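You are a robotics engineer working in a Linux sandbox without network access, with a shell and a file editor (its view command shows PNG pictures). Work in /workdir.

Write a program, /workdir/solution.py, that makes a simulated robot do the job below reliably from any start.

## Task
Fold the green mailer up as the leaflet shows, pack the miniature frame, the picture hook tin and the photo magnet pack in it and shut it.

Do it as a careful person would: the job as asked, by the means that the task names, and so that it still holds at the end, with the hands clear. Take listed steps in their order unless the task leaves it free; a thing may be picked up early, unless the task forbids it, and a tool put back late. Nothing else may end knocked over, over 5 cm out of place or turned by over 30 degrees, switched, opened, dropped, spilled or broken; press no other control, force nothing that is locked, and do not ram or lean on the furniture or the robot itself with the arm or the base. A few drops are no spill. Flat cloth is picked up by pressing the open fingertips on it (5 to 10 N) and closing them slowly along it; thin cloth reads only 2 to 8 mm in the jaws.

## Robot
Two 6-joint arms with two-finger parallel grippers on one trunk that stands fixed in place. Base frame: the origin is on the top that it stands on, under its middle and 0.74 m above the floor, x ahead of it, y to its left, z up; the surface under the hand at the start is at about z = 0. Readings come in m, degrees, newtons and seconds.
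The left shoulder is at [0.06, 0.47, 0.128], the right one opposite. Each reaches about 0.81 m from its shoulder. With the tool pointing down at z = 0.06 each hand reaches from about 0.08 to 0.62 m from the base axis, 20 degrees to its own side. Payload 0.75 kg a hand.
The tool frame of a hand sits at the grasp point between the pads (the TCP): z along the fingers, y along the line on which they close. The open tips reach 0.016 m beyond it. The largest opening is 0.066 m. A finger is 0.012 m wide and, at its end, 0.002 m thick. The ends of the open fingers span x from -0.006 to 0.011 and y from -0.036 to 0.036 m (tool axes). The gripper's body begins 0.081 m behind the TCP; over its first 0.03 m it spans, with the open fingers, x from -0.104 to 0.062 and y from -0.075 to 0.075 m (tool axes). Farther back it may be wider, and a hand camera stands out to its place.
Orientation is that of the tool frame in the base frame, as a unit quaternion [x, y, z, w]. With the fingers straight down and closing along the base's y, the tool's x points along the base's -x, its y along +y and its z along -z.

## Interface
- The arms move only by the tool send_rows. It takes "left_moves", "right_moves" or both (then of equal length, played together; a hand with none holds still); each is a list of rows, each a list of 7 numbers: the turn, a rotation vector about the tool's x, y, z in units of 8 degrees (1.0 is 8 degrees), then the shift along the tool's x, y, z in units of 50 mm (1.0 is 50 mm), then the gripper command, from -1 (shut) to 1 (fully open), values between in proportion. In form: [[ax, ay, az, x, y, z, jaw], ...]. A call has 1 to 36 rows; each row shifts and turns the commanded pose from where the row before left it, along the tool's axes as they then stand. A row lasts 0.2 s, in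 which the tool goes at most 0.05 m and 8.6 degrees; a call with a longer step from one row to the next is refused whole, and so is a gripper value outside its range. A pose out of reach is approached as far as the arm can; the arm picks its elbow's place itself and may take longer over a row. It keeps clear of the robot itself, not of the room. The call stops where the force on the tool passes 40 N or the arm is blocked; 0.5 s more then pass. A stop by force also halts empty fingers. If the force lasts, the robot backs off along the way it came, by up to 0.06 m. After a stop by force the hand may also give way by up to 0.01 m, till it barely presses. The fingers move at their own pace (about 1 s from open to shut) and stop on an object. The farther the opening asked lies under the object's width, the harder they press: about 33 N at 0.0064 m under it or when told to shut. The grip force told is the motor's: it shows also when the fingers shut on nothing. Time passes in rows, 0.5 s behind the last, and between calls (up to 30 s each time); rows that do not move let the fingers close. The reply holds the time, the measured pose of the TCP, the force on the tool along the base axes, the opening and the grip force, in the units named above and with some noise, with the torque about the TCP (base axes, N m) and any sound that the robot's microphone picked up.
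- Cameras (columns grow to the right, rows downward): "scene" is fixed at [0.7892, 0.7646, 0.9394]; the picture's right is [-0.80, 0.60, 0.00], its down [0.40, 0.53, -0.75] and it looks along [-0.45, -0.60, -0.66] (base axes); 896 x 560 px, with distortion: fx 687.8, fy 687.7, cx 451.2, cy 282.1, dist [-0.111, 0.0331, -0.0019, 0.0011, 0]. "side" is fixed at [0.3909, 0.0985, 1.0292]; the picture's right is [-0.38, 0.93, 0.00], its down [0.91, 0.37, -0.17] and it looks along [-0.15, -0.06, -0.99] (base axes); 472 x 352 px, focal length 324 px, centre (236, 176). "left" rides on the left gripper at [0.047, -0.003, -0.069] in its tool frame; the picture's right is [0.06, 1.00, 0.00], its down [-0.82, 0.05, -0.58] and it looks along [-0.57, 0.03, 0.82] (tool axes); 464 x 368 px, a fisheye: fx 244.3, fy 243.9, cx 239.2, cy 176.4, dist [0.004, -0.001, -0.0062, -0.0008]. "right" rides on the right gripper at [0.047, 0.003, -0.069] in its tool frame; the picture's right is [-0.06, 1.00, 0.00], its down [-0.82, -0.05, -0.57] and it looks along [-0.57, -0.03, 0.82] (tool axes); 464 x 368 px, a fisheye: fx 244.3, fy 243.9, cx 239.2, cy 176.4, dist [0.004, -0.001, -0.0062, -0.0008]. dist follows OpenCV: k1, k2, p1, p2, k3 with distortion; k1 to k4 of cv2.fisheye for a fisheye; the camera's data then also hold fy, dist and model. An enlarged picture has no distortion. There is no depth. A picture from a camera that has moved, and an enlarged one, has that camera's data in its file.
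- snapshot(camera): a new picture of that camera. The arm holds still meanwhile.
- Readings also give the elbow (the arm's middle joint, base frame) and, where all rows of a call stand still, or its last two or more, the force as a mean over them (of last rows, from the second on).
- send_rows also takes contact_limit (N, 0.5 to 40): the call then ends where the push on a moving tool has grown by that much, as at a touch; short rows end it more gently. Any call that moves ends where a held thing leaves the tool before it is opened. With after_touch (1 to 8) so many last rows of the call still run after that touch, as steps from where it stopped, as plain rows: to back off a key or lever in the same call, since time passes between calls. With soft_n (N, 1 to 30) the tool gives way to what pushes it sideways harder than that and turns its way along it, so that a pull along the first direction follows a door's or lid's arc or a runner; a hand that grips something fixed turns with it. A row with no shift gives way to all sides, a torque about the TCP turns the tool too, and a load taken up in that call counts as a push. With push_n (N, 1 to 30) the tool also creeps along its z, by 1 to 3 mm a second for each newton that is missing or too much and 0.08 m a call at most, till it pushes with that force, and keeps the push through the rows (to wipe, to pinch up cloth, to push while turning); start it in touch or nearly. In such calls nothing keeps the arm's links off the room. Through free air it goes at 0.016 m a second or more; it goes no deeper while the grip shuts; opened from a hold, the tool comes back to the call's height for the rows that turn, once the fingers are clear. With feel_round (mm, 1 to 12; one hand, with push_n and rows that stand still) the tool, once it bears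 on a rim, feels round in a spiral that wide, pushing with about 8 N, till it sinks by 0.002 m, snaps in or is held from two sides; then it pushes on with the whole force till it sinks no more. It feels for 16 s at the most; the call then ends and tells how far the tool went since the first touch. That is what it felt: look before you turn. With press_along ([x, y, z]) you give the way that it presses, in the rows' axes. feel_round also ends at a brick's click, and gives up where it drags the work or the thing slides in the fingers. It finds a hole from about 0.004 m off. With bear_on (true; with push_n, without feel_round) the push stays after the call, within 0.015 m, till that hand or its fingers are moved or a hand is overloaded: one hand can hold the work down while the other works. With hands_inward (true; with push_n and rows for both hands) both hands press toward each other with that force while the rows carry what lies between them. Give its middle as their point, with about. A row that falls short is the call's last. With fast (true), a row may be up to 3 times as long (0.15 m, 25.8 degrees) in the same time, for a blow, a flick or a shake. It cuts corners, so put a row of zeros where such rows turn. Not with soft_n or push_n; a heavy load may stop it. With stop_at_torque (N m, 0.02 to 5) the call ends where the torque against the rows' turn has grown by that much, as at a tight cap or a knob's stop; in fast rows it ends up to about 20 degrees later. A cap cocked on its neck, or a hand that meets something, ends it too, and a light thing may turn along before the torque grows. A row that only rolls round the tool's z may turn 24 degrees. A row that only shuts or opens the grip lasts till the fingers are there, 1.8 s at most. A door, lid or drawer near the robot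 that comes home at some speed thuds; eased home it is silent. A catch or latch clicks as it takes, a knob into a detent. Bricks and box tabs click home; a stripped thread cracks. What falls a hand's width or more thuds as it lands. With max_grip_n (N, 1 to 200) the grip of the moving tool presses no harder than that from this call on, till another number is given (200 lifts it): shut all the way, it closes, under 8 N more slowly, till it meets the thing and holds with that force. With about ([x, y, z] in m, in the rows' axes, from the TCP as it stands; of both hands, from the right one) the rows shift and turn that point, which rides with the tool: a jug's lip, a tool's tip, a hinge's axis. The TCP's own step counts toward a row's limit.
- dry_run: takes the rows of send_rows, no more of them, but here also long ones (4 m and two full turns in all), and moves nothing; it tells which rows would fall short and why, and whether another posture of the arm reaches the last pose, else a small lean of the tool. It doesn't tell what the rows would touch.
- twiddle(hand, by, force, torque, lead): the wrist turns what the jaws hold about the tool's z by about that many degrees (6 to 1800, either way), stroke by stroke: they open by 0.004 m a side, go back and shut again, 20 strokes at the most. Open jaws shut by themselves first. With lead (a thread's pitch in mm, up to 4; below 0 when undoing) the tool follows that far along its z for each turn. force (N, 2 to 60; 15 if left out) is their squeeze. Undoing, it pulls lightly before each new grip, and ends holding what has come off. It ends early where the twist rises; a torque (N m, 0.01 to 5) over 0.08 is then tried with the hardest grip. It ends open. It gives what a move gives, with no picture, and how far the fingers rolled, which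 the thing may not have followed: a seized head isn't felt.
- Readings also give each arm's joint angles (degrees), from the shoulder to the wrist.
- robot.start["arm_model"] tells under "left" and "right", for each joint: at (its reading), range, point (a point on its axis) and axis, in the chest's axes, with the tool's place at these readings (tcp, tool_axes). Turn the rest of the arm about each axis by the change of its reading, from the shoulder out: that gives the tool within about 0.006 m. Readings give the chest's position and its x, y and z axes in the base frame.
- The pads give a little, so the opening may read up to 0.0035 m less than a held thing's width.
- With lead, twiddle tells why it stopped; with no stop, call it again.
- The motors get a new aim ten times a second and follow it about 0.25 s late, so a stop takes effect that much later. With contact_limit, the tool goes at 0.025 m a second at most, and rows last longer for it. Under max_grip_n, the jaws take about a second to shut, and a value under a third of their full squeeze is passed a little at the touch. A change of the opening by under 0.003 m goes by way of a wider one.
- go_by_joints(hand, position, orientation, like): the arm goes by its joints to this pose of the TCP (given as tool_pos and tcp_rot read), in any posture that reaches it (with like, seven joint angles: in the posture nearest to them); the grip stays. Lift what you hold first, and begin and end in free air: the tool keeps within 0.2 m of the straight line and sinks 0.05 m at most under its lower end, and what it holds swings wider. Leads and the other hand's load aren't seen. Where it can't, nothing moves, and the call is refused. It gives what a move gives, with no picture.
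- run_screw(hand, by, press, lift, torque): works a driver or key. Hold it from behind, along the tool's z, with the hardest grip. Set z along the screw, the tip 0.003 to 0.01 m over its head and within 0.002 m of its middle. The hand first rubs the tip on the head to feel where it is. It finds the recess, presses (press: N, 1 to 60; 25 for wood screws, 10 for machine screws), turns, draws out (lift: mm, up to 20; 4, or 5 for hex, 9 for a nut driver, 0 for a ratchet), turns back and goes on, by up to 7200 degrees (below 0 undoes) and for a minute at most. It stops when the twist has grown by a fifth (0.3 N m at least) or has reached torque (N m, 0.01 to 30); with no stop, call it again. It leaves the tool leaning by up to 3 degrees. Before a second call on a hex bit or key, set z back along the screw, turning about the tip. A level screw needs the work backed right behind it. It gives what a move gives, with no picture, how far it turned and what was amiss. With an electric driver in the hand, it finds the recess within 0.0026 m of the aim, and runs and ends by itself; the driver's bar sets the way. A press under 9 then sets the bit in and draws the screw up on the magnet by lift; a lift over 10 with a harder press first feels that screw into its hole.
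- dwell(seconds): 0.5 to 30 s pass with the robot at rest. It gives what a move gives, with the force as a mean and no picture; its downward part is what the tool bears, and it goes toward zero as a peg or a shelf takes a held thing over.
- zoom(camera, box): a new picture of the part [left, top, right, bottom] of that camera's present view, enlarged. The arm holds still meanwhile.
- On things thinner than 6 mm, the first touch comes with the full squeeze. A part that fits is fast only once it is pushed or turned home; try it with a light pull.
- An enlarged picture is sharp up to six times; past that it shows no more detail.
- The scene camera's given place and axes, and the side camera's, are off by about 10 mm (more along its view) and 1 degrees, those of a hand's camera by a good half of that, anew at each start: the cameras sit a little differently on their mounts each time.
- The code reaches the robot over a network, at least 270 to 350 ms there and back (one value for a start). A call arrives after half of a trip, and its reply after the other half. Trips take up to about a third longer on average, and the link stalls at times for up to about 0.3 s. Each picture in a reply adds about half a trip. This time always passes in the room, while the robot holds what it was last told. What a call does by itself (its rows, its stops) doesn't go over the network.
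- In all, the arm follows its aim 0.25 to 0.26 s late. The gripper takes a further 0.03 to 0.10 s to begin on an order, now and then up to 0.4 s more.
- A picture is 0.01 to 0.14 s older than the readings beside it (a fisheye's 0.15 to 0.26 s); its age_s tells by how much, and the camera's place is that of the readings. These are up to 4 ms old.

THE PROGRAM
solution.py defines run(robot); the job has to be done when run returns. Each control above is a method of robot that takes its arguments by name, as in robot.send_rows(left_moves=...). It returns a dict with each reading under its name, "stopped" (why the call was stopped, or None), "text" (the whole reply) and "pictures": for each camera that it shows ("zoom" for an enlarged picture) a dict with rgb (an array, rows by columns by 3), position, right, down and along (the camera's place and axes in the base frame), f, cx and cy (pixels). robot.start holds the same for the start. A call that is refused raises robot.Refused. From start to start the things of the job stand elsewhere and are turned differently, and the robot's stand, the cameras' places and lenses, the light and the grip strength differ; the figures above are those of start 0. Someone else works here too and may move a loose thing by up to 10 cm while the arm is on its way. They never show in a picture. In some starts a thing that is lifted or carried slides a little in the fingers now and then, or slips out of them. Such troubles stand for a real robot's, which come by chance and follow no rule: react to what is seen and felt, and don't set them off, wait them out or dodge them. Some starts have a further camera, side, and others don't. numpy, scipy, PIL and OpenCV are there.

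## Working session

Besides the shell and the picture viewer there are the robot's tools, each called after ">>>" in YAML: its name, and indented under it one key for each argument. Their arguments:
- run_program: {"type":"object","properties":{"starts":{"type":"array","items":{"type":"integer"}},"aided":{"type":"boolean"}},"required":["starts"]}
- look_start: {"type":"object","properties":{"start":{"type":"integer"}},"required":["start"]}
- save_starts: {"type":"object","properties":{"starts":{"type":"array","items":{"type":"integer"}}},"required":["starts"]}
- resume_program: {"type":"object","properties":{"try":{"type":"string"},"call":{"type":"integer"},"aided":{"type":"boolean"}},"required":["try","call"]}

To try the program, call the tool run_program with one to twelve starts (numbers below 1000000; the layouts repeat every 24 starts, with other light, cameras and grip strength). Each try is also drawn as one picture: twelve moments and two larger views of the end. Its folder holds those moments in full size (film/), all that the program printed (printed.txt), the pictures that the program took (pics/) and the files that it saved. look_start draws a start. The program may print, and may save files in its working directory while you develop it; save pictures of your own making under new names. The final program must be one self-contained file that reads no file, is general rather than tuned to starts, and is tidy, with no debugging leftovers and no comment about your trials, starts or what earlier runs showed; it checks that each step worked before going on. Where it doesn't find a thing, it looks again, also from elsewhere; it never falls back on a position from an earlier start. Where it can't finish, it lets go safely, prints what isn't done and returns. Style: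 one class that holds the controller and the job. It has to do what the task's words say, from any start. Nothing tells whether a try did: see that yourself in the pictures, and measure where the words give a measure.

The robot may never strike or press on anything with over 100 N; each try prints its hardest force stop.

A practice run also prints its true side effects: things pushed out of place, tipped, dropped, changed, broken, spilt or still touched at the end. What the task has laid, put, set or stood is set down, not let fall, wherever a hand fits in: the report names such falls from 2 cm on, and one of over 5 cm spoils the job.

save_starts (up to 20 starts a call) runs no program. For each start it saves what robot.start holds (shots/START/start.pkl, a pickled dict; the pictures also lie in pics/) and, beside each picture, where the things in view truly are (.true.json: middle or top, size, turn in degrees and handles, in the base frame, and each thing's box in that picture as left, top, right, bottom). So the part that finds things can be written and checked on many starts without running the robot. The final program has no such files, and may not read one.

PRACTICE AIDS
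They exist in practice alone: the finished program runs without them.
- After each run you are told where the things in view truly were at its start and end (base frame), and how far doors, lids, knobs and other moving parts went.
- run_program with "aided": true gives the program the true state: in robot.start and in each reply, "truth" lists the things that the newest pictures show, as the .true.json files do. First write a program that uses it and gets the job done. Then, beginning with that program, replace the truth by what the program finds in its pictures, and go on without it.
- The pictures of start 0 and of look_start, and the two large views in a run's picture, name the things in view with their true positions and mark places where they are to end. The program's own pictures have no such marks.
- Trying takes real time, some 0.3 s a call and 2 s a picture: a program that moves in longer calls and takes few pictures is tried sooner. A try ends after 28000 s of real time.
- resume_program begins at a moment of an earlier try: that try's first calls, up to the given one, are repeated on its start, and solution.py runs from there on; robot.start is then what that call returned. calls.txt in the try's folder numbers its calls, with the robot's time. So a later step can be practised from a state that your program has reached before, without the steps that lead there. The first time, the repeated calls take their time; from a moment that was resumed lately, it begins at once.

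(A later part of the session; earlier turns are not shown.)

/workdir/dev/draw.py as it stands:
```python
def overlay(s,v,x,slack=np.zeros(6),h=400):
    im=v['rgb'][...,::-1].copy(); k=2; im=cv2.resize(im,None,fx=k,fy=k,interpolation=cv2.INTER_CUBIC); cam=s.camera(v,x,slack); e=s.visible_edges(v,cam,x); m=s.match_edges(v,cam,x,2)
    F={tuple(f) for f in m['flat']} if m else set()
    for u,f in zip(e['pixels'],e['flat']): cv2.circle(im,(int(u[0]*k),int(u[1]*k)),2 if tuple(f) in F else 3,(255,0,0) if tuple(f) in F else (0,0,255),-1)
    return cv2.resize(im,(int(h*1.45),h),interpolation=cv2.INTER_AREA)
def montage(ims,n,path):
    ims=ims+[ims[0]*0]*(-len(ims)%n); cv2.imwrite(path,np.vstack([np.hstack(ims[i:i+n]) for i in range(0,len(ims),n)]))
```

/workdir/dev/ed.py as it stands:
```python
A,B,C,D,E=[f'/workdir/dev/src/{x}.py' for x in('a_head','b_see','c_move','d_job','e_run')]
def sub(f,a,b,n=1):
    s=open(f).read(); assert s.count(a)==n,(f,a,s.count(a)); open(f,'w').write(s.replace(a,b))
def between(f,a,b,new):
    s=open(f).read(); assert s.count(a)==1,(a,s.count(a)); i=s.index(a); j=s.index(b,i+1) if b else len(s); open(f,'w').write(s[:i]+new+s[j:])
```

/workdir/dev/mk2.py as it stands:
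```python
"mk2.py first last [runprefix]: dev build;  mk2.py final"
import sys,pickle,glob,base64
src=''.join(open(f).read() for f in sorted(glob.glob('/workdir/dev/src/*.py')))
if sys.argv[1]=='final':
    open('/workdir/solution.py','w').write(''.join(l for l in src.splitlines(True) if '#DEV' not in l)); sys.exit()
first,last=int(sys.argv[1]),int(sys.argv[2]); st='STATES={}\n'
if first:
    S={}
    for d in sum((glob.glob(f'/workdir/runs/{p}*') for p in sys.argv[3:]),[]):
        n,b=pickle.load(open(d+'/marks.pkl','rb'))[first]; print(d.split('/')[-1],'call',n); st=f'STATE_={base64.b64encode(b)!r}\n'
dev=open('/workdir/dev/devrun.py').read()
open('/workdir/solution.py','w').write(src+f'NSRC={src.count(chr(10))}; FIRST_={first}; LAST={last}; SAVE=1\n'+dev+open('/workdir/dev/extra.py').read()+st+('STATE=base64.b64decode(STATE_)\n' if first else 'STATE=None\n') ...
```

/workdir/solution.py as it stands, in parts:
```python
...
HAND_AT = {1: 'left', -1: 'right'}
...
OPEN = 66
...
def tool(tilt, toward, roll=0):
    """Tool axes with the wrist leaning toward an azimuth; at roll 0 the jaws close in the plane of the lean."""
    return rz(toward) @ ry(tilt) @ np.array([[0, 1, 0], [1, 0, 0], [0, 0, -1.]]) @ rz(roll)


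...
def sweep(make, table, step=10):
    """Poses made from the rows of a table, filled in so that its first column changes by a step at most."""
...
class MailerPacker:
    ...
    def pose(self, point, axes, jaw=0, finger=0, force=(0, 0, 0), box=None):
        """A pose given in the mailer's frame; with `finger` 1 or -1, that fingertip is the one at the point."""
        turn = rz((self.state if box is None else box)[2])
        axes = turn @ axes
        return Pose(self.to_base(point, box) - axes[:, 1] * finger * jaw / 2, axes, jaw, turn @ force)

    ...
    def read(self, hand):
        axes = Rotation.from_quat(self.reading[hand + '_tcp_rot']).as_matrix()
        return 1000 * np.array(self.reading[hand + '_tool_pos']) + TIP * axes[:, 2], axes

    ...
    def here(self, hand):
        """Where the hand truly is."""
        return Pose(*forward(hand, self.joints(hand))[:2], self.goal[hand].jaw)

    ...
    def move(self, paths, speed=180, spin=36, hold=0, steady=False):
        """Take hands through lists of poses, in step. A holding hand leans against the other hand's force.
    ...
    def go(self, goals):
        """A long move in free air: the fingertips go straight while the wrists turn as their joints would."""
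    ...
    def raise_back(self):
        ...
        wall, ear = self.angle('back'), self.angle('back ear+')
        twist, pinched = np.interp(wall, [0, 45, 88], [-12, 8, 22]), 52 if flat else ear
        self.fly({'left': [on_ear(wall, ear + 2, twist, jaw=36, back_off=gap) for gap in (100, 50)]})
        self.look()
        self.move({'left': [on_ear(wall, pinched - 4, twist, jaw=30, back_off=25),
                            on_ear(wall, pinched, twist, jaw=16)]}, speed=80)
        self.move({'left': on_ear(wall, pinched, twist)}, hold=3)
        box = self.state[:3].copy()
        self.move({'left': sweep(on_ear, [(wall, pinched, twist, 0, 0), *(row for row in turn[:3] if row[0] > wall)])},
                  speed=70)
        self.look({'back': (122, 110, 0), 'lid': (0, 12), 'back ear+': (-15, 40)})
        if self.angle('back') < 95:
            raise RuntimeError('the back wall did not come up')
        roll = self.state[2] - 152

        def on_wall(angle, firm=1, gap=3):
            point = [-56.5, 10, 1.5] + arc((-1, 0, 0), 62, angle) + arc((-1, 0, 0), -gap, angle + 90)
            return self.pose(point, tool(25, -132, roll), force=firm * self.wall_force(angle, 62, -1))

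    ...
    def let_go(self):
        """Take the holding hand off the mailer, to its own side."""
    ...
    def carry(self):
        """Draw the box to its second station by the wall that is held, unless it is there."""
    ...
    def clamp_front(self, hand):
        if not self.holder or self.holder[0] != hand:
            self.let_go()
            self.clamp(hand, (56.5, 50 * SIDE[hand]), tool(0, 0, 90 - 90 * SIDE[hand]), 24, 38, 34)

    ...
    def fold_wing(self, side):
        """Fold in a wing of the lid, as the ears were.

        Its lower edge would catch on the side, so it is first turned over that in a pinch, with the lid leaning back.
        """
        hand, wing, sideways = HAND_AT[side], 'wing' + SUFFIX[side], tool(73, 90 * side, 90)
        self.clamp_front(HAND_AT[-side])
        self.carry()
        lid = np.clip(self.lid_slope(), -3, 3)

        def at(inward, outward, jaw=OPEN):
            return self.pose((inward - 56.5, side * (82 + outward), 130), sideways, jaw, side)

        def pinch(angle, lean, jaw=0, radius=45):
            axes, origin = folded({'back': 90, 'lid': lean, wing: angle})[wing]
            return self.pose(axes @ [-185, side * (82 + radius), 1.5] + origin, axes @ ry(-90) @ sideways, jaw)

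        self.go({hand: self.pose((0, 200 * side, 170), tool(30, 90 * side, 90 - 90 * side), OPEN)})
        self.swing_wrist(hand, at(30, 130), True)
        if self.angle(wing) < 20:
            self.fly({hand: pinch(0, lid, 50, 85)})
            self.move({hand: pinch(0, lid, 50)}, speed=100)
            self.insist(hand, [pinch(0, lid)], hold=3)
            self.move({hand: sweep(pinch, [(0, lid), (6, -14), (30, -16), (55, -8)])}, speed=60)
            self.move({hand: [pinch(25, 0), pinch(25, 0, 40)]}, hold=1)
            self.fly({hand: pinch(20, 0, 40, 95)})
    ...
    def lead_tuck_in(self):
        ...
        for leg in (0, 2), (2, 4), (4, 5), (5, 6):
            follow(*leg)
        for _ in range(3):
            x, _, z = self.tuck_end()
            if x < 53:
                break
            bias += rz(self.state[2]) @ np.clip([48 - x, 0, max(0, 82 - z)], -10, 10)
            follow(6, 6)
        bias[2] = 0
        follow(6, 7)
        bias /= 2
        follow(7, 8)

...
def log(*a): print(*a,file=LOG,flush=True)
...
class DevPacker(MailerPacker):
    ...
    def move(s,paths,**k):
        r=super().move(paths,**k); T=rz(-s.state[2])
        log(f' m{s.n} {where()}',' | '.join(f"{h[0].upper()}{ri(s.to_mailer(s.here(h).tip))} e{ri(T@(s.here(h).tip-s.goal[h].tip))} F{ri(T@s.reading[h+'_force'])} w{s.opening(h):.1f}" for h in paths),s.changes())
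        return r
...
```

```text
truly, at the start (base frame, m): green mailer middle [0.246, -0.076, 0.002], turned 67.0 degrees; miniature frame middle [0.014, 0.308, 0.013], turned -92.0 degrees; green mailer inside top [0.243, -0.074, 0.003], turned 67.0 degrees; picture hook tin middle [0.098, 0.305, 0.013], turned -92.0 degrees; photo magnet pack middle [0.183, 0.301, 0.013], turned -92.0 degrees; green mailer right outer wall middle [0.297, 0.043, 0.002], turned to -0.0 degrees (shut 90.0, open 0.0); green mailer right wall top middle [0.312, 0.079, 0.002], turned to 0.0 degrees (shut 90.0, open 0.0); green mailer right front ear middle [0.375, -0.005, 0.002], turned to -0.0 degrees (shut 90.0, open 0.0); green mailer right back ear middle [0.208, 0.065, 0.002], turned to 0.0 degrees (shut 90.0, open 0.0); green mailer right inner wall middle [0.327, 0.114, 0.002], turned to 0.0 degrees (shut 90.0, open 0.0); green mailer front wall middle [0.331, -0.112, 0.002], turned to 0.0 degrees (shut 90.0, open 0.0); green mailer back wall middle [0.162, -0.04, 0.002], turned to -0.0 degrees (shut 90.0, open 0.0); green mailer right lid wing middle [0.121, 0.095, 0.002], turned to 0.0 degrees (shut 90.0, open 0.0); green mailer lid middle [0.078, -0.005, 0.002], turned to -0.0 degrees (shut 90.0, open 0.0); green mailer left outer wall middle [0.196, -0.195, 0.002], turned to -0.0 degrees (shut 90.0, open 0.0); green mailer left front ear middle [0.285, -0.217, 0.002], turned to -0.0 degrees (shut 90.0, open 0.0)
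truly, at the end (base frame, m): green mailer middle [0.281, 0.016, 0.002], turned 91.0 degrees; miniature frame middle [0.273, 0.016, 0.011], turned 0.0 degrees; picture hook tin middle [0.273, 0.017, 0.027], turned -15.0 degrees; photo magnet pack middle [0.274, 0.017, 0.043], turned 3.0 degrees; gift tray middle [0.098, 0.305, 0.006], turned -92.0 degrees; green mailer right wall top middle [0.28, 0.106, 0.073], turned to 85.5 degrees (shut 90.0, open 0.0); green mailer right outer wall middle [0.279, 0.11, 0.037], turned to 89.6 degrees (shut 90.0, open 0.0); green mailer right front ear middle [0.311, 0.107, 0.036], turned to 89.5 degrees (shut 90.0, open 0.0); green mailer right inner wall middle [0.28, 0.102, 0.038], turned to 93.9 degrees (shut 90.0, open 0.0); green mailer right lid wing middle [0.278, 0.097, 0.044], turned to 91.4 degrees (shut 90.0, open 0.0); green mailer left wall top middle [0.282, -0.074, 0.073], turned to 81.8 degrees (shut 90.0, open 0.0); green mailer left outer wall middle [0.282, -0.077, 0.037], turned to 89.7 degrees (shut 90.0, open 0.0); green mailer left back ear middle [0.252, -0.074, 0.035], turned to 89.5 degrees (shut 90.0, open 0.0); green mailer left inner wall middle [0.282, -0.07, 0.039], turned to 97.6 degrees (shut 90.0, open 0.0); green mailer left front ear middle [0.314, -0.074, 0.036], turned to 89.5 degrees (shut 90.0, open 0.0); green mailer left lid wing middle [0.28, -0.065, 0.044], turned to 91.5 degrees (shut 90.0, open 0.0)
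truly, parts that move: green mailer right outer wall turns from 90 (shut) to 0 (open) degrees: -0 at the start, -0 to 90.4 on the way, 89.6 at the end; green mailer right wall top turns from 90 (shut) to 0 (open) degrees: 0 at the start, 0 to 98.7 on the way, 85.5 at the end; green mailer right front ear turns from 90 (shut) to 0 (open) degrees: -0 at the start, -25.2 to 172 on the way, 89.5 at the end; green mailer right back ear turns from 90 (shut) to 0 (open) degrees: 0 at the start, -59.6 to 172 on the way, 89.5 at the end; green mailer right inner wall turns from 90 (shut) to 0 (open) degrees: 0 at the start, 0 to 109.2 on the way, 93.9 at the end; green mailer front wall turns from 90 (shut) to 0 (open) degrees: 0 at the start, 0 to 147.5 on the way, 89.2 at the end; green mailer back wall turns from 90 (shut) to 0 (open) degrees: -0 at the start, -0 to 158 on the way, 91.1 at the end; green mailer right lid wing turns from 90 (shut) to 0 (open) degrees: 0 at the start, -20.8 to 172 on the way, 91.4 at the end
```

```bash
cd /workdir; for s in 45 24 25 28 30 32 34 35 36 37 39 40; do echo "--- $s"; grep -E "TROUBLE|FAILED|REFUSED|GAP|STOP.*(force|blocked)" runs/080_start$s/log.txt | cut -c1-200; awk '/== 13/,0' runs/080_start$s/log.txt | grep -E "follow:|tuck_end" | sed -n '4,20p' | sed -E 's/ (follow|tuck_end):[0-9]+//; s/slack \[[^]]*\]//; s/F\[[^]]*\]//' | cut -c1-130; done
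```

```text
--- 45
  STOP turn_round:1036 stopped in row 12 (right hand): the force on the tool passed its limit at 40 N (the readings are from after th
  STOP turn_round:1036 stopped in row 9 (right hand): the force on the tool passed its limit at 41 N (the readings are from after the
TROUBLE RuntimeError('the picture hook tin is no longer under the hand') ['<lambda>:1885', 'pack:1584']
GAP 0.5 [np.float64(76.0), np.float64(76.5)] lid 91.3 tuck 88.3
 m606 R[23,-17,116] e[11,0,8]  w58.7 lid=50 tuck=99 box[280,15,4]
 m607 R[17,-14,111] e[10,1,9]  w54.7 lid=53 tuck=108 box[276,16,4]
L610 slr 205/38/208 err [ 0.2  0.2 -0.3]  lid:52(53) tuck:108(108) 
 m611 R[21,-15,96] e[11,0,7]  w54.2 lid=63 box[275,16,4]
 m612 R[24,-15,91] e[11,0,10]  w57.1 lid=66 tuck=107
--- 24
GAP 3.0 [np.float64(70.5), np.float64(73.5)] lid 91.3 tuck 88.3
 m529 R[19,-16,116] e[4,2,8]  w56.0 lid=47 tuck=108 box[273,14,0]
 m530 R[19,-15,110] e[6,2,8]  w57.7 lid=50 tuck=109 box[270,14,0]
L532 sl 175/27/106 err [ 2.5  1.7 -0.3]  lid:51(50) tuck:107(113) tuck=113 box[271,15,0]
 m533 R[14,-14,111] e[9,2,10]  w54.2 tuck=114 box[269,15,-1]
L536 slr 199/44/151 err [3.5 1.9 0.2]  lid:45(48) tuck:116(114) 
 m537 R[10,-14,98] e[4,3,10]  w52.8 lid=52 tuck=126 box[269,16,-1]
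  STOP stopped in row 1 (right hand): the held thing left the tool; the commanded pose is now the measured one
 m538 R[10,-14,98] e[0,0,0]  w55.3 lid=51
 m539 R[17,-15,83] e[1,3,4]  w57.7 lid=67 tuck=118 box[269,15,-1]
--- 25
GAP 0.5 [np.float64(75.0), np.float64(74.5)] lid 91.3 tuck 88.2
 m513 R[24,-17,115] e[9,-2,7]  w57.7 lid=53 tuck=97 box[266,20,3]
 m514 R[21,-17,111] e[13,-3,8]  w54.6 lid=56 tuck=101 box[263,20,2]
L517 slr 245/33/122 err [ 3.9 -4.4 -0.5]  lid:56(56) tuck:107(101) w-:139(91) 
 m518 R[14,-18,119] e[16,-6,7]  w54.9 lid=50 tuck=107 box[262,19,1]
L521 slr 280/36/122 err [ 4.1 -4.6 -0.4]  lid:50(50) tuck:111(107) w-:140(91) box[261,19,1]
 m522 R[15,-14,97] e[15,-4,7]  w54.9 lid=59 tuck=116 box[260,21,2]
 m523 R[19,-12,90] e[11,-2,8]  w60.5 lid=63 tuck=113 box[261,22,2]
--- 28
GAP 1.0 [np.float64(73.5), np.float64(72.5)] lid 91.3 tuck 88.2
 m523 R[22,-15,115] e[9,1,6]  w56.5 lid=50 tuck=104
 m524 R[15,-15,111] e[7,1,7]  w46.6 lid=52 tuck=119 box[274,12,0]
L527 slr 257/28/145 err [-5.   2.4 -0.2]  lid:49(50) tuck:115(111) lid=50 tuck=111
 m528 R[20,-14,98] e[7,2,7]  w57.4 lid=58 tuck=114
 m529 R[24,-14,90] e[6,3,8]  w57.4 lid=65 tuck=112
--- 30
  STOP fold_ear:1310 stopped in row 5 (right hand): the force on the tool passed its limit at 43 N (the readings are from after the
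GAP 0.5 [np.float64(75.5), np.float64(75.0)] lid 91.3 tuck 88.2
 m527 R[24,-16,116] e[9,-2,7]  w58.6 lid=50 tuck=100
 m528 R[19,-15,110] e[10,-2,7]  w54.7 lid=52 tuck=108 box[276,14,1]
L531 slr 283/51/185 err [0.5 0.7 0.1]  lid:52(52) tuck:111(108) 
 m532 R[21,-15,99] e[9,-2,9]  w52.3 lid=61 tuck=110 box[274,15,1]
 m533 R[25,-14,89] e[10,-1,9]  w56.8 F=87 lid=67 tuck=105
--- 32
GAP 0.5 [np.float64(76.0), np.float64(75.5)] lid 91.3 tuck 88.3
 m517 R[23,-15,115] e[6,4,8]  w61.1 lid=49 tuck=101
 m518 R[19,-16,110] e[8,4,9]  w53.0 lid=53 tuck=108 box[282,12,2]
L521 slr 277/63/112 err [ 2.7  0.3 -1. ]  lid:54(53) tuck:106(106) w+:143(92) w-:158(91) tuck=106 box[281,12,2]
 m522 R[11,-18,115] e[9,1,7]  w55.2 lid=48 tuck=112 box[279,11,1]
L525 slr 288/57/147 err [ 1.8  0.9 -0.9]  lid:49(48) tuck:110(112) w+:143(92) w-:160(91) 
 m526 R[13,-13,99] e[9,3,9]  w54.6 lid=56 tuck=119 box[279,13,1]
 m527 R[18,-13,89] e[6,5,9]  w55.8 lid=65 tuck=114 box[279,14,1]
--- 34
TROUBLE RuntimeError('the mailer was lost from sight') ['fold_wings:1699', 'fold_in:1843', '<lambda>:1699', 'fold_wing:1667', 'clamp_front:1495', 'clamp:1369', 'look:635']
GAP 0.0 [np.float64(75.0), np.float64(75.0)] lid 91.3 tuck 88.2
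 m537 R[21,-17,113] e[8,-4,5]  w58.9 lid=53 tuck=97 box[278,16,2]
 m538 R[21,-17,110] e[12,-5,5]  w58.2 lid=55 tuck=102 box[277,17,2]
L541 slr 216/28/108 err [ 0.5 -1.2 -0.1]  lid:55(54) tuck:104(104) tuck=104
 m542 R[10,-17,118] e[14,-6,6]  w54.5 lid=48 tuck=114 box[276,17,1]
L545 slr 182/22/122 err [ 0.6 -1.7  0.5]  lid:46(48) tuck:114(114) 
 m546 R[9,-14,98] e[11,-5,5]  w54.5 lid=54 tuck=125 box[275,18,1]
 m547 R[13,-12,89] e[6,-2,6]  w58.0 lid=60 tuck=122 box[276,19,2]
--- 35
  STOP raise_back:1232 stopped in row 20 (right hand): the force on the tool passed its limit at 40 N (the readings are from after th
TROUBLE RuntimeError('the back wall did not come up') ['<lambda>:1879', 'fold_in:1843', 'raise_back:1236']
TROUBLE RuntimeError('the back wall did not come up') ['<lambda>:1879', 'fold_in:1843', 'raise_back:1236']
GAP 0.0 [np.float64(74.5), np.float64(74.5)] lid 91.3 tuck 88.2
 m602 R[18,-16,115] e[4,0,8]  w57.8 lid=48 tuck=107 box[276,20,0]
 m603 R[18,-15,111] e[6,0,9]  w54.8 lid=51 tuck=110 box[274,21,-1]
L606 slr 244/37/106 err [ 2.3 -2.2  1. ]  lid:52(51) tuck:107(109) 
 m607 R[10,-16,114] e[6,-1,8]  w54.3 lid=46 tuck=117 box[273,21,-1]
L610 slr 255/29/125 err [ 2.  -2.   0.3]  lid:45(46) tuck:112(117) 
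 m611 R[16,-14,98] e[8,0,8]  w54.3 lid=57 box[273,22,-1]
 m612 R[19,-14,88] e[5,1,8]  w56.2 lid=64
--- 36
  STOP slide:1072 stopped in row 3 (right hand): the force on the tool passed its limit at 40 N (the readings are from after the
TROUBLE RuntimeError('the mailer was lost from sight') ['fold_wings:1699', 'fold_in:1843', '<lambda>:1699', 'fold_wing:1668', 'carry:1480', 'look:635']
GAP 1.0 [np.float64(74.0), np.float64(75.0)] lid 91.3 tuck 88.2
 m558 R[23,-15,114] e[6,2,7]  w56.9 lid=50 tuck=103
 m559 R[18,-17,110] e[6,0,7]  w54.1 lid=54 tuck=106 box[271,12,0]
L562 slr 301/29/151 err [ 7.   1.5 -0.6]  lid:53(53) tuck:103(107) box[271,13,0]
 m563 R[10,-18,115] e[10,-2,7]  w54.6 lid=46 tuck=113 box[271,12,-1]
L566 slr 323/43/158 err [ 6.3  1.7 -0.2]  lid:46(46) tuck:111(113) 
 m567 R[11,-14,98] e[10,-1,7]  w54.3 lid=56 tuck=120 box[270,12,-1]
 m568 R[14,-13,90] e[4,1,9]  w56.5 lid=62 tuck=118 box[271,13,-1]
--- 37
GAP 0.5 [np.float64(75.5), np.float64(75.0)] lid 91.3 tuck 88.2
 m532 R[21,-17,114] e[7,-1,5]  w59.2 lid=52 tuck=99 box[279,12,0]
 m533 R[21,-16,110] e[10,-1,6]  w57.4 lid=53 tuck=105
L536 slr 244/36/156 err [ 3.1 -0.2  0.5]  lid:53(53) tuck:104(107) tuck=107
 m537 R[9,-16,117] e[12,-2,7]  w54.9 lid=48 tuck=115 box[277,12,-1]
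L540 slr 220/46/165 err [ 3.6 -0.5  0.5]  lid:49(48) tuck:114(115) 
 m541 R[7,-14,97] e[9,-1,7]  w57.4 lid=52 tuck=125
 m542 R[13,-13,89] e[3,1,7]  w58.1 lid=60 tuck=123 box[278,14,0]
--- 39
GAP 0.0 [np.float64(75.0), np.float64(75.0)] lid 91.3 tuck 88.3
 m541 R[23,-15,116] e[8,0,8]  w58.0 lid=51 tuck=99 box[267,14,2]
 m542 R[19,-16,110] e[9,0,8]  w54.9 lid=53 tuck=107 box[264,14,1]
L545 slr 208/28/136 err [6.3 0.6 0.2]  lid:44(53) tuck:108(107) 
 m546 R[22,-16,98] e[11,-1,9]  w54.2 lid=61 tuck=109
 m547 R[24,-15,89] e[10,-1,9]  w57.3 lid=66
--- 40
GAP 0.0 [np.float64(75.0), np.float64(75.0)] lid 91.3 tuck 88.3
 m519 R[21,-16,115] e[7,-1,6]  w58.3 lid=50 tuck=102 box[279,13,1]
 m520 R[20,-16,110] e[9,-1,6]  w54.5 lid=54 tuck=108 box[277,14,0]
L523 slr 234/24/155 err [-2.4 -3.6 -0.5]  lid:47(54) tuck:111(108) 
 m524 R[22,-15,98] e[10,-1,6]  w54.5 lid=62 tuck=111 box[276,14,0]
 m525 R[23,-16,89] e[8,-2,7]  w57.0 lid=66 box[275,14,0]
```

```bash
cd /workdir; awk '/== 2/,/== 3/' runs/080_start35/log.txt | cut -c1-210 | sed -n '14,75p'
```

```text
 m138 push_in:1106 L[-92,112,13] e[5,-1,0] F[-2,16,6] w65.9 
 m139 lift_flap:1133 L[-93,68,70] e[4,-11,17] F[0,6,12] w65.1 be+=85
L141 lift_flap:1136 sl 395/33/68 err [ 4.7 -1.8  0.8] slack [1.2] be+:88(86) 
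 m142 crease_back_ear:1180 L[-93,119,55] e[4,-2,1] F[1,-8,-2] w60.2 be+=46
 m143 rise:949 L[-92,119,115] e[5,-2,5] F[0,-1,-5] w60.2 
 m144 rise:949 R[-94,-18,111] e[1,2,1] F[0,1,-5] w0.0 box[283,-133,2]
L147 crease_back_ear:1184 slr 544/37/62 err [ 4.2 -1.8  0.8] slack [1.7, 1.3] be+:46(46) 
 m148 raise_back:1211 L[-64,296,216] e[-4,-4,-4] F[4,-5,0] w30.2 | R[8,-200,111] e[-2,0,1] F[6,2,0] w0.0 
 m150 press_down:942 R[8,-192,47] e[-2,-2,-3] F[0,-1,2] w0.0 
 m151 press_down:943 R[10,-190,14] e[0,0,0] F[0,0,3] w0.0 
 m152 press_down:944 R[8,-191,4] e[-2,-1,-1] F[-1,0,14] w0.0 
L154 raise_back:1214 sl 342/17/109 err [ 4.7 -2.4  0.8] slack [1.1]  
 m155 raise_back:1226 L[-87,134,47] e[7,1,-3] F[-2,6,2] w36.2 
L157 raise_back:1227 sl 356/23/127 err [ 4.7 -2.   0.8] slack [0.5]  
 m158 raise_back:1228 L[-104,101,14] e[0,1,0] F[-2,6,1] w16.2 
 m159 raise_back:1230 L[-105,101,14] e[0,1,0] F[-1,5,4] w1.9 be+=52
  STOP raise_back:1232 stopped in row 20 (right hand): the force on the tool passed its limit at 40 N (the readings are from after th
 m160 raise_back:1232 L[-65,106,49] e[0,0,0] F[-3,3,2] w1.9 be+=17 B=79 o-=-3 box[280,-131,3] tilt1
L162 raise_back:1234 sl 225/75/128 err [4.4 0.3 1.1] slack [2.0] B:77(79) lid:1(-0?) be+:26(18) 
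TROUBLE RuntimeError('the back wall did not come up') ['<lambda>:1879', 'fold_in:1843', 'raise_back:1236']
 m164 clear_hands:1853 L[-60,103,49] e[0,0,0] F[-2,4,2] w15.9 be+=24 B=46 o-=1 box[295,-132,-1] tilt2
 m165 clear_hands:1853 R[7,-194,5] e[0,0,0] F[-3,-1,-1] w14.0 box[294,-133,-1] tilt2
 m166 clear_hands:1859 L[-41,177,72] e[0,0,-2] F[3,-6,-6] w15.9 be+=32 B=36 box[305,-99,-4]
 m167 clear_hands:1859 L[-38,230,191] e[-1,-3,1] F[0,-2,-6] w15.9 
 m169 park:959 L[23,580,225] e[0,-1,5] F[4,-1,0] w65.9 
 m170 clear_hands:1859 R[5,-209,82] e[-1,1,-2] F[1,0,-5] w14.0 
 m171 clear_hands:1859 R[5,-232,190] e[0,-1,0] F[1,1,-4] w14.0 
 m172 park:959 R[-42,-315,219] e[0,2,-1] F[4,0,0] w65.6 
L174 attempt:1868 sr 360/26/78 err [ 3.7 -1.8  1. ] slack [0.5]  
L177 slide:1046 slr 390/25/87 err [ 4.1 -1.8  0.9] slack [0.9, 0.5]  
 m178 slide:1056 L[-11,140,113] e[4,5,-7] F[-3,4,2] w0.0 | R[-13,-137,118] e[2,-2,-2] F[0,1,3] w0.0 
L181 slide:1057 slr 454/65/96 err [ 4.1 -1.9  0.9] slack [0.9, 1.5]  
 m182 slide:1058 L[-13,137,15] e[2,2,-1] F[1,-1,3] w0.0 | R[-16,-137,16] e[-1,-2,0] F[2,0,3] w0.0 
 m183 slide:1059 L[-15,140,6] e[0,5,0] F[0,1,12] w0.0 | R[-18,-140,5] e[-3,-5,-1] F[-4,-3,14] w0.0 
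L186 slide:1061 slr 314/66/147 err [ 3.8 -2.5  0.8] slack [1.3, 1.3]  
 m187 slide:1072 L[-26,105,5] e[12,9,0] F[1,9,12] w0.0 | R[2,-172,4] e[-2,-2,0] F[-7,3,13] w0.0 box[307,-129,2]
L190 slide:1061 slr 286/70/117 err [ 4.4 -2.   0.6] slack [1.2, 1.2] be+:64(32) 
 m191 slide:1074 L[-17,135,128] e[0,-1,3] F[1,-1,-5] w0.0 | R[-15,-144,128] e[1,-2,4] F[1,0,-4] w0.0 box[307,-130,2]
L194 slide:1076 slr 420/64/105 err [ 4.8 -1.4  1. ] slack [0.8, 1.7] be+:56(32) 
 m195 raise_back:1211 L[-63,302,215] e[-3,2,-5] F[4,-5,1] w30.0 | R[10,-198,107] e[0,2,-3] F[-2,-1,-1] w0.0 F=42 B=34
 m197 press_down:942 R[9,-190,50] e[-1,0,0] F[1,1,3] w0.0 
 m198 press_down:943 R[9,-191,15] e[-1,-1,1] F[0,0,4] w0.0 
 m199 press_down:944 R[8,-193,4] e[-2,-3,-1] F[-3,0,12] w0.0 
L201 raise_back:1214 sl 307/27/109 err [ 4.9 -1.8  0.9] slack [0.8]  
 m202 raise_back:1226 L[-68,128,73] e[1,1,-2] F[-3,7,1] w35.9 
L204 raise_back:1227 sl 277/51/212 err [ 4.9 -1.6  1. ] slack [1.6] be+:53(32) 
 m205 raise_back:1228 L[-85,100,40] e[5,0,2] F[-5,7,2] w15.9 be+=28 B=31
 m206 raise_back:1230 L[-86,99,39] e[4,0,1] F[-1,4,1] w0.0 be+=32
 m207 raise_back:1232 L[-30,111,28] e[4,6,-11] F[0,0,-5] w0.0 
L209 raise_back:1234 sl 214/22/111 err [ 4.8 -2.   1. ] slack [0.4] B:30(31) lid:2(-1?) be+:32(32) 
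TROUBLE RuntimeError('the back wall did not come up') ['<lambda>:1879', 'fold_in:1843', 'raise_back:1236']
 m211 clear_hands:1853 L[-26,112,29] e[4,0,1] F[1,-2,-4] w14.0 
 m212 clear_hands:1853 R[8,-191,5] e[0,0,0] F[-1,0,4] w13.8 box[308,-130,2]
 m213 clear_hands:1859 L[-26,183,69] e[3,2,-1] F[4,-7,-4] w14.0 
 m214 clear_hands:1859 L[-27,229,189] e[-1,-3,-1] F[-1,-2,-5] w14.0 
 m216 park:959 L[-20,583,223] e[-4,-1,3] F[5,-1,1] w65.6 
 m217 clear_hands:1859 R[11,-205,85] e[3,2,2] F[1,0,-5] w14.0 
 m218 clear_hands:1859 R[4,-232,191] e[-2,-1,1] F[1,1,-4] w14.0 
 m219 park:959 R[-63,-314,219] e[1,1,-1] F[5,1,2] w65.9 
L222 attempt:1868 slr 391/26/72 err [ 4.4 -1.6  1.2] slack [0.7, 0.7]  
 m223 raise_back:1211 L[-56,304,217] e[4,4,-3] F[-3,4,-2] w29.7 | R[11,-201,110] e[1,-1,0] F[-3,-2,1] w0.0 
 m225 press_down:942 R[7,-192,50] e[-3,-2,0] F[0,0,4] w0.0 
```

```bash
cd /workdir; for s in 34 36; do grep -B7 -A9 "lost from sight" runs/080_start$s/log.txt | cut -c1-200 | grep -v clear_hands; echo; done; grep -B3 -A3 "STOP turn_round" runs/080_start45/log.txt | cut -c1-170;  grep -B3 -A4 "STOP slide" runs/080_start36/log.txt | cut -c1-200; grep -B3 -A4 "STOP fold_ear:1310" runs/080_start30/log.txt | cut -c1-170
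```

```text
 m470 fold_wing:1692 L[-45,192,132] e[0,0,2] F[5,-3,-3] w65.9 w+=92 B=84
L473 check_fold:1339 sl 226/3/91 err [0.3 0.5 0.1] slack [1.2] lid:-0(4?) 
 m474 let_go:1473 R[62,-59,31] e[0,-4,-7] F[4,6,2] w25.8 
 m475 let_go:1474 R[64,-56,88] e[1,-1,0] F[1,0,-7] w25.8 lid=0
 m476 let_go:1476 R[98,-219,151] e[2,1,1] F[8,7,1] w25.8 
 m477 clamp:1368 L[92,48,114] e[1,-2,-1] F[-7,10,-2] w23.7 
L480 clamp:1369 slr 84/56/143 err [0.5 4.3 0.1] slack [0.3, 0.0] tuck:67(58) 
TROUBLE RuntimeError('the mailer was lost from sight') ['fold_wings:1699', 'fold_in:1843', '<lambda>:1699', 'fold_wing:1667', 'clamp_front:1495', 'clamp:1369', 'look:635']
 m486 park:959 L[-4,434,221] e[-1,-1,1] F[6,-1,2] w65.7 
 m489 park:959 R[-20,-465,220] e[1,0,0] F[7,0,2] w65.8 
L491 attempt:1868 sl 296/7/86 err [-1.3  0.8  0.4] slack [0.8]  

L488 clamp:1369 slr 107/34/124 err [ 6.9  5.6 -0.1] slack [1.3, 0.4]  
 m489 clamp:1370 L[91,49,84] e[1,-1,0] F[1,-3,3] w24.1 
 m490 clamp:1371 L[55,50,87] e[-1,0,3] F[7,-12,0] w24.1 
 m491 clamp:1372 L[55,52,34] e[-2,2,-4] F[2,-1,3] w24.1 
 m492 clamp:1373 L[56,53,32] e[-1,3,-6] F[-2,1,3] w2.0 box[270,11,0]
 m493 clamp:1376 L[56,53,32] e[-1,3,-6] F[-6,8,12] w2.0 
L495 carry:1480 sr 41/22/100 err [6.7 3.5 0.1] slack [0.1]  
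TROUBLE RuntimeError('the mailer was lost from sight') ['fold_wings:1699', 'fold_in:1843', '<lambda>:1699', 'fold_wing:1668', 'carry:1480', 'look:635']
 m501 park:959 L[-12,430,219] e[1,-4,-1] F[6,-1,3] w66.0 tuck=53
 m504 park:959 R[-13,-465,219] e[-1,2,-1] F[4,0,3] w65.9 
L507 attempt:1868 slr 341/16/113 err [6.3 3.2 0.2] slack [1.0, 0.2]  

 m72 turn_round:1032 L[-69,-201,103] e[1,-6,-7] F[1,-6,-1] w0.0 
 m73 turn_round:1033 L[-72,-194,13] e[-2,1,-1] F[0,1,3] w0.0 
 m74 turn_round:1034 L[-71,-198,4] e[-1,-3,2] F[3,-7,20] w0.0 
  STOP turn_round:1036 stopped in row 12 (right hand): the force on the tool passed its limit at 40 N (the readings are from after th
 m75 turn_round:1036 L[-24,-198,4] e[0,0,0] F[-1,-2,0] w0.0 box[138,-70,-161]
 m76 rise:949 L[-23,-199,108] e[1,-1,-2] F[0,0,-5] w0.0 box[137,-71,-162]
L78 turn_round:1041 sl 361/5/209 err [0.3 0.  0.4] slack [0.8]  
 m79 turn_round:1032 L[-70,-194,111] e[0,1,1] F[1,8,1] w0.0 
 m80 turn_round:1033 L[-75,-195,14] e[-5,0,0] F[1,1,3] w0.0 
 m81 turn_round:1034 L[-71,-197,3] e[-1,-2,1] F[-1,-6,24] w0.0 
  STOP turn_round:1036 stopped in row 9 (right hand): the force on the tool passed its limit at 41 N (the readings are from after the
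 m82 turn_round:1036 L[-40,-194,4] e[0,0,0] F[1,2,3] w0.0 box[138,-75,-157]
 m83 rise:949 L[-40,-198,109] e[0,-4,-1] F[0,0,-4] w0.0 
L85 turn_round:1041 sl 365/2/208 err [ 0.1 -0.3 -0.1] slack [0.7]  
 m73 slide:1058 L[14,81,21] e[4,-1,5] F[2,-1,3] w0.0 | R[4,-109,19] e[4,1,3] F[0,1,3] w0.0 
 m74 slide:1059 L[11,84,6] e[1,2,0] F[1,-1,16] w0.0 | R[1,-114,4] e[1,-4,-2] F[1,-5,25] w0.0 box[246,-146,-23]
L77 slide:1061 slr 280/22/133 err [ 7.2  1.3 -0.1] slack [0.9, 0.4]  
  STOP slide:1072 stopped in row 3 (right hand): the force on the tool passed its limit at 40 N (the readings are from after the
 m78 slide:1072 L[10,90,7] e[0,0,0] F[-8,7,0] w0.0 | R[6,-105,5] e[0,0,0] F[2,2,0] w0.0 box[251,-142,-22]
L81 slide:1061 slr 281/30/136 err [7.2 2.1 0.5] slack [0.8, 0.7]  
 m82 slide:1072 L[-1,101,6] e[3,7,-1] F[8,-5,7] w0.0 | R[83,-79,6] e[-9,-2,0] F[-11,-11,19] w0.1 box[282,-132,-1]
L85 slide:1061 slr 325/32/110 err [ 7.1  1.9 -0.3] slack [0.9, 1.3]  
 m217 press_down:943 R[-9,-47,11] e[0,-1,-3] F[2,2,3] w0.0 
 m218 press_down:944 R[-9,-48,5] e[0,-2,0] F[-4,-7,28] w0.0 
L221 fold_ears:1384 sl 302/19/97 err [ 0.8 -2.   0.5] slack [0.8]  
  STOP fold_ear:1310 stopped in row 5 (right hand): the force on the tool passed its limit at 43 N (the readings are from after the
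 m222 fold_ear:1310 L[73,213,89] e[0,0,0] F[7,-5,-4] w66.0 B=88 box[276,-118,-1]
 m223 fold_ear:1312 L[78,153,28] e[-1,3,4] F[-5,4,2] w66.0 box[276,-119,-1]
 m224 fold_ear:1313 L[6,120,19] e[3,3,-4] F[6,-6,-5] w36.5 F=88 fe+=56 box[275,-118,0]
 m225 fold_ear:1315 L[50,159,27] e[2,1,-1] F[5,-6,-5] w65.5 F=86 fe+=25
```

```bash
cd /workdir; ls runs/080_start34/ | grep -E "look04(7|8)" ; P=1 python3 dev/relook.py runs/080_start34/look0480*.pkl runs/080_start36/look0495*.pkl 2>&1 | tail -5 | cut -c1-250; for s in 079 080; do cat runs/${s}_start*/log.txt | awk '/^L[0-9]+ /{split($4,a,"/"); if (a[2]>0.33*a[1] || a[1]<70) print $2,$3,$4}' ; done | sort | tr '\n' ';'
```

```text
look0473.pkl
look0480.pkl
080_start34/look0480.pkl clamp:1369 slr 85/69/150 [0.2 4.3 0. ] w-:-13(-0) 1.7s
080_start36/look0495.pkl carry:1480 sr 46/20/107 [6.6 3.1 0. ]  1.2s
carry:1476 sr 38/3/24;carry:1476 sr 59/2/28;carry:1480 sr 41/22/100;clamp:1369 slr 84/56/143;crease_side:1420 sr 206/72/147;raise_back:1234 sl 225/75/128;
```

View /tmp/m.jpg

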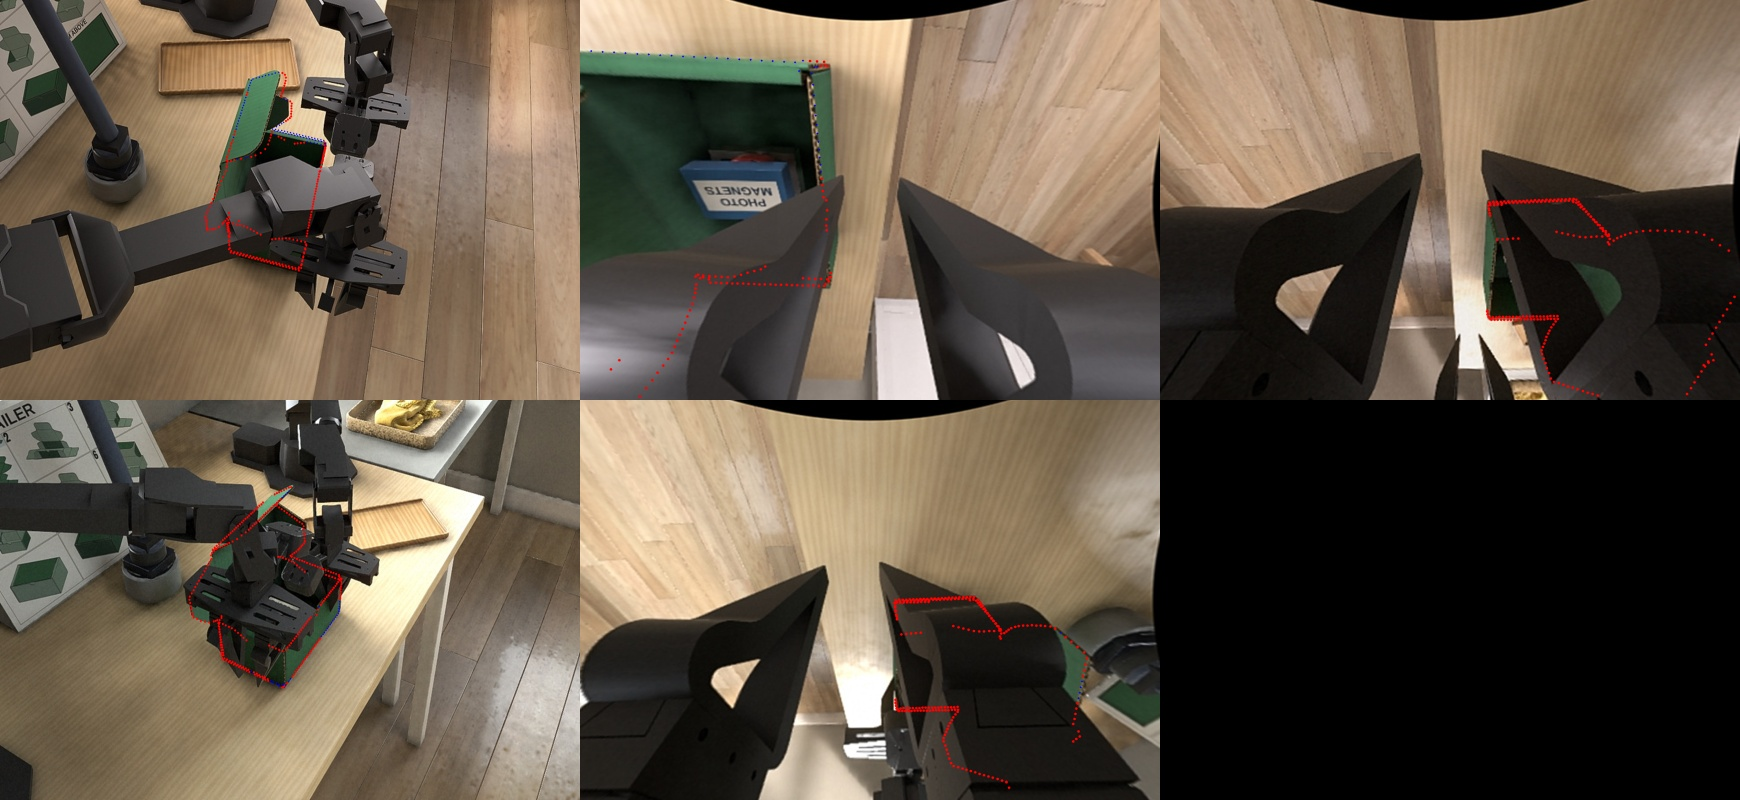

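```bash
cd /workdir; python3 - <<'EOF'
import re,glob,collections
S=collections.defaultdict(list)
for f in glob.glob('runs/079_start*/log.txt')+glob.glob('runs/080_start*/log.txt'):
    L=open(f).read().split('\n')
    for i,l in enumerate(L):
        m=re.match(r' m\d+ (press_down:944|slide:1059|turn_round:1034|push_in:110[345]) (.*)',l)
        if m:
            for h in re.finditer(r'([LR])\[[^]]*\] e\[[^]]*\] F\[-?\d+,-?\d+,(-?\d+)\]',m[2]): S[m[1]].append(int(h[2]))
for k,v in S.items(): print(k,len(v),sorted(collections.Counter(v).items()))
EOF
grep -h -A1 "STOP.*force on" runs/079_start*/log.txt | grep STOP | cut -c1-70; grep -n "self.land" solution.py
```

```text
slide:1059 108 [(12, 5), (13, 5), (14, 8), (15, 12), (16, 20), (17, 12), (18, 10), (19, 10), (20, 5), (21, 6), (22, 5), (23, 2), (24, 1), (25, 3), (26, 3), (28, 1)]
press_down:944 124 [(10, 1), (11, 1), (12, 2), (14, 9), (15, 10), (16, 15), (17, 10), (18, 12), (19, 13), (20, 7), (21, 9), (22, 12), (23, 7), (24, 8), (25, 2), (26, 1), (27, 3), (28, 2)]
push_in:1103 154 [(0, 1), (1, 11), (2, 43), (3, 56), (4, 42), (5, 1)]
push_in:1104 154 [(8, 2), (10, 9), (11, 6), (12, 14), (13, 13), (14, 26), (15, 21), (16, 28), (17, 11), (18, 14), (19, 6), (20, 4)]
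turn_round:1034 6 [(12, 1), (16, 1), (18, 1), (20, 1), (22, 1), (24, 1)]
  STOP slide:1072 stopped in row 3 (left hand): the force on the tool 
  STOP turn_round:1036 stopped in row 12 (right hand): the force on th
  STOP slide:1072 stopped in row 9 (left hand): the force on the tool 
  STOP slide:1072 stopped in row 3 (left hand): the force on the tool 
  STOP roll_side:1455 stopped in row 1 (left hand): the force on the t
944:        self.land({hand: self.pose((*spot, 5), axes)}, 7)
1034:            self.land({'left': at(0, 2)}, 4)
1059:        self.land(above(6), 6)
1104:            self.land({hand: at(width + 4, table - 1, tilt)}, 3)
```

```bash
cd /workdir; cp -r dev/src dev/src_080; cat > /tmp/e.py <<'EOF'
exec(open('/workdir/dev/ed.py').read())
sub(D,"        bias[2] = 0\n","        bias *= 0.6, 0.6, 0\n")
sub(D,"""        self.clamp_front(HAND_AT[-side])
        self.carry()
        lid = np.clip""","""        watching = tool(30, 90 * side, 90 - 90 * side)
        if self.holder and self.holder[0] == hand:
            self.let_go()
        self.go({hand: self.pose((0, 260 * side, 200), watching, OPEN)})
        self.clamp_front(HAND_AT[-side])
        self.carry()
        lid = np.clip""")
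sub(D,"self.go({hand: self.pose((0, 200 * side, 170), tool(30, 90 * side, 90 - 90 * side), OPEN)})","self.go({hand: self.pose((0, 200 * side, 170), watching, OPEN)})")
sub(D,"""        self.move({'left': sweep(on_ear, [(wall, pinched, twist, 0, 0), *(row for row in turn[:3] if row[0] > wall)])},
                  speed=70)
""","""        path = sweep(on_ear, [(wall, pinched, twist, 0, 0), *(row for row in turn[:3] if row[0] > wall)])
        if 'force' in self.move({'left': path}, speed=70)[0]:
            reached = np.argmin([np.linalg.norm(pose.tip - self.here('left').tip) for pose in path])
            self.move({'left': path[reached:]}, speed=70)
""")
EOF
python3 /tmp/e.py; python3 dev/mk2.py final; awk 'length>120' solution.py; grep -c DEV solution.py; python3 -m py_compile solution.py && echo ok; python3 dev/mock2.py 0 21 14 10 2>&1 | grep -E "ok|FAIL|fold_wing" | cut -c1-200; grep -nE "open\(|pickle|print\(|import " solution.py; grep -n "self.trouble\|self.tops\|self.score\|'rgb'" solution.py
```

```text
0
ok
0 ok 375 calls 67 looks 812 s
21 ok 401 calls 74 looks 859 s
14 ok 382 calls 67 looks 827 s
10 ok 387 calls 72 looks 832 s
fold_wings:1705 fold_in:1849 fold_wing:1687 l rmin 1 0:174
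fold_wings:1705 fold_in:1849 fold_wing:1693 l rmin 4 0:152 14:156 10:156 21:163
fold_wings:1705 fold_in:1849 fold_wing:1694 l rmin 3 0:167 14:170 10:170
fold_wings:1705 fold_in:1849 fold_wing:1693 r rmin 4 21:156 0:159 14:163 10:163
fold_wings:1705 fold_in:1849 fold_wing:1694 r rmin 2 21:170 0:174
7:from collections import namedtuple
8:from contextlib import suppress
9:from functools import partial
11:import cv2
12:import numpy as np
13:from scipy.spatial.transform import Rotation
1898:                print(f'Stopped, because {trouble}. Not done: {", ".join(name for name, _ in steps[index:])}.')
1900:        print('The mailer is folded up, packed and shut.')
67:    if 'rgb' in data:
68:        image.update(rgb=cv2.flip(data['rgb'], 1), cx=data['rgb'].shape[1] - data['cx'])
376:        rgb, focal, centre = picture['rgb'], picture['f'], np.array([picture['cx'], picture['cy']])
418:        size = np.array(self.scene['rgb'].shape[1::-1])
```

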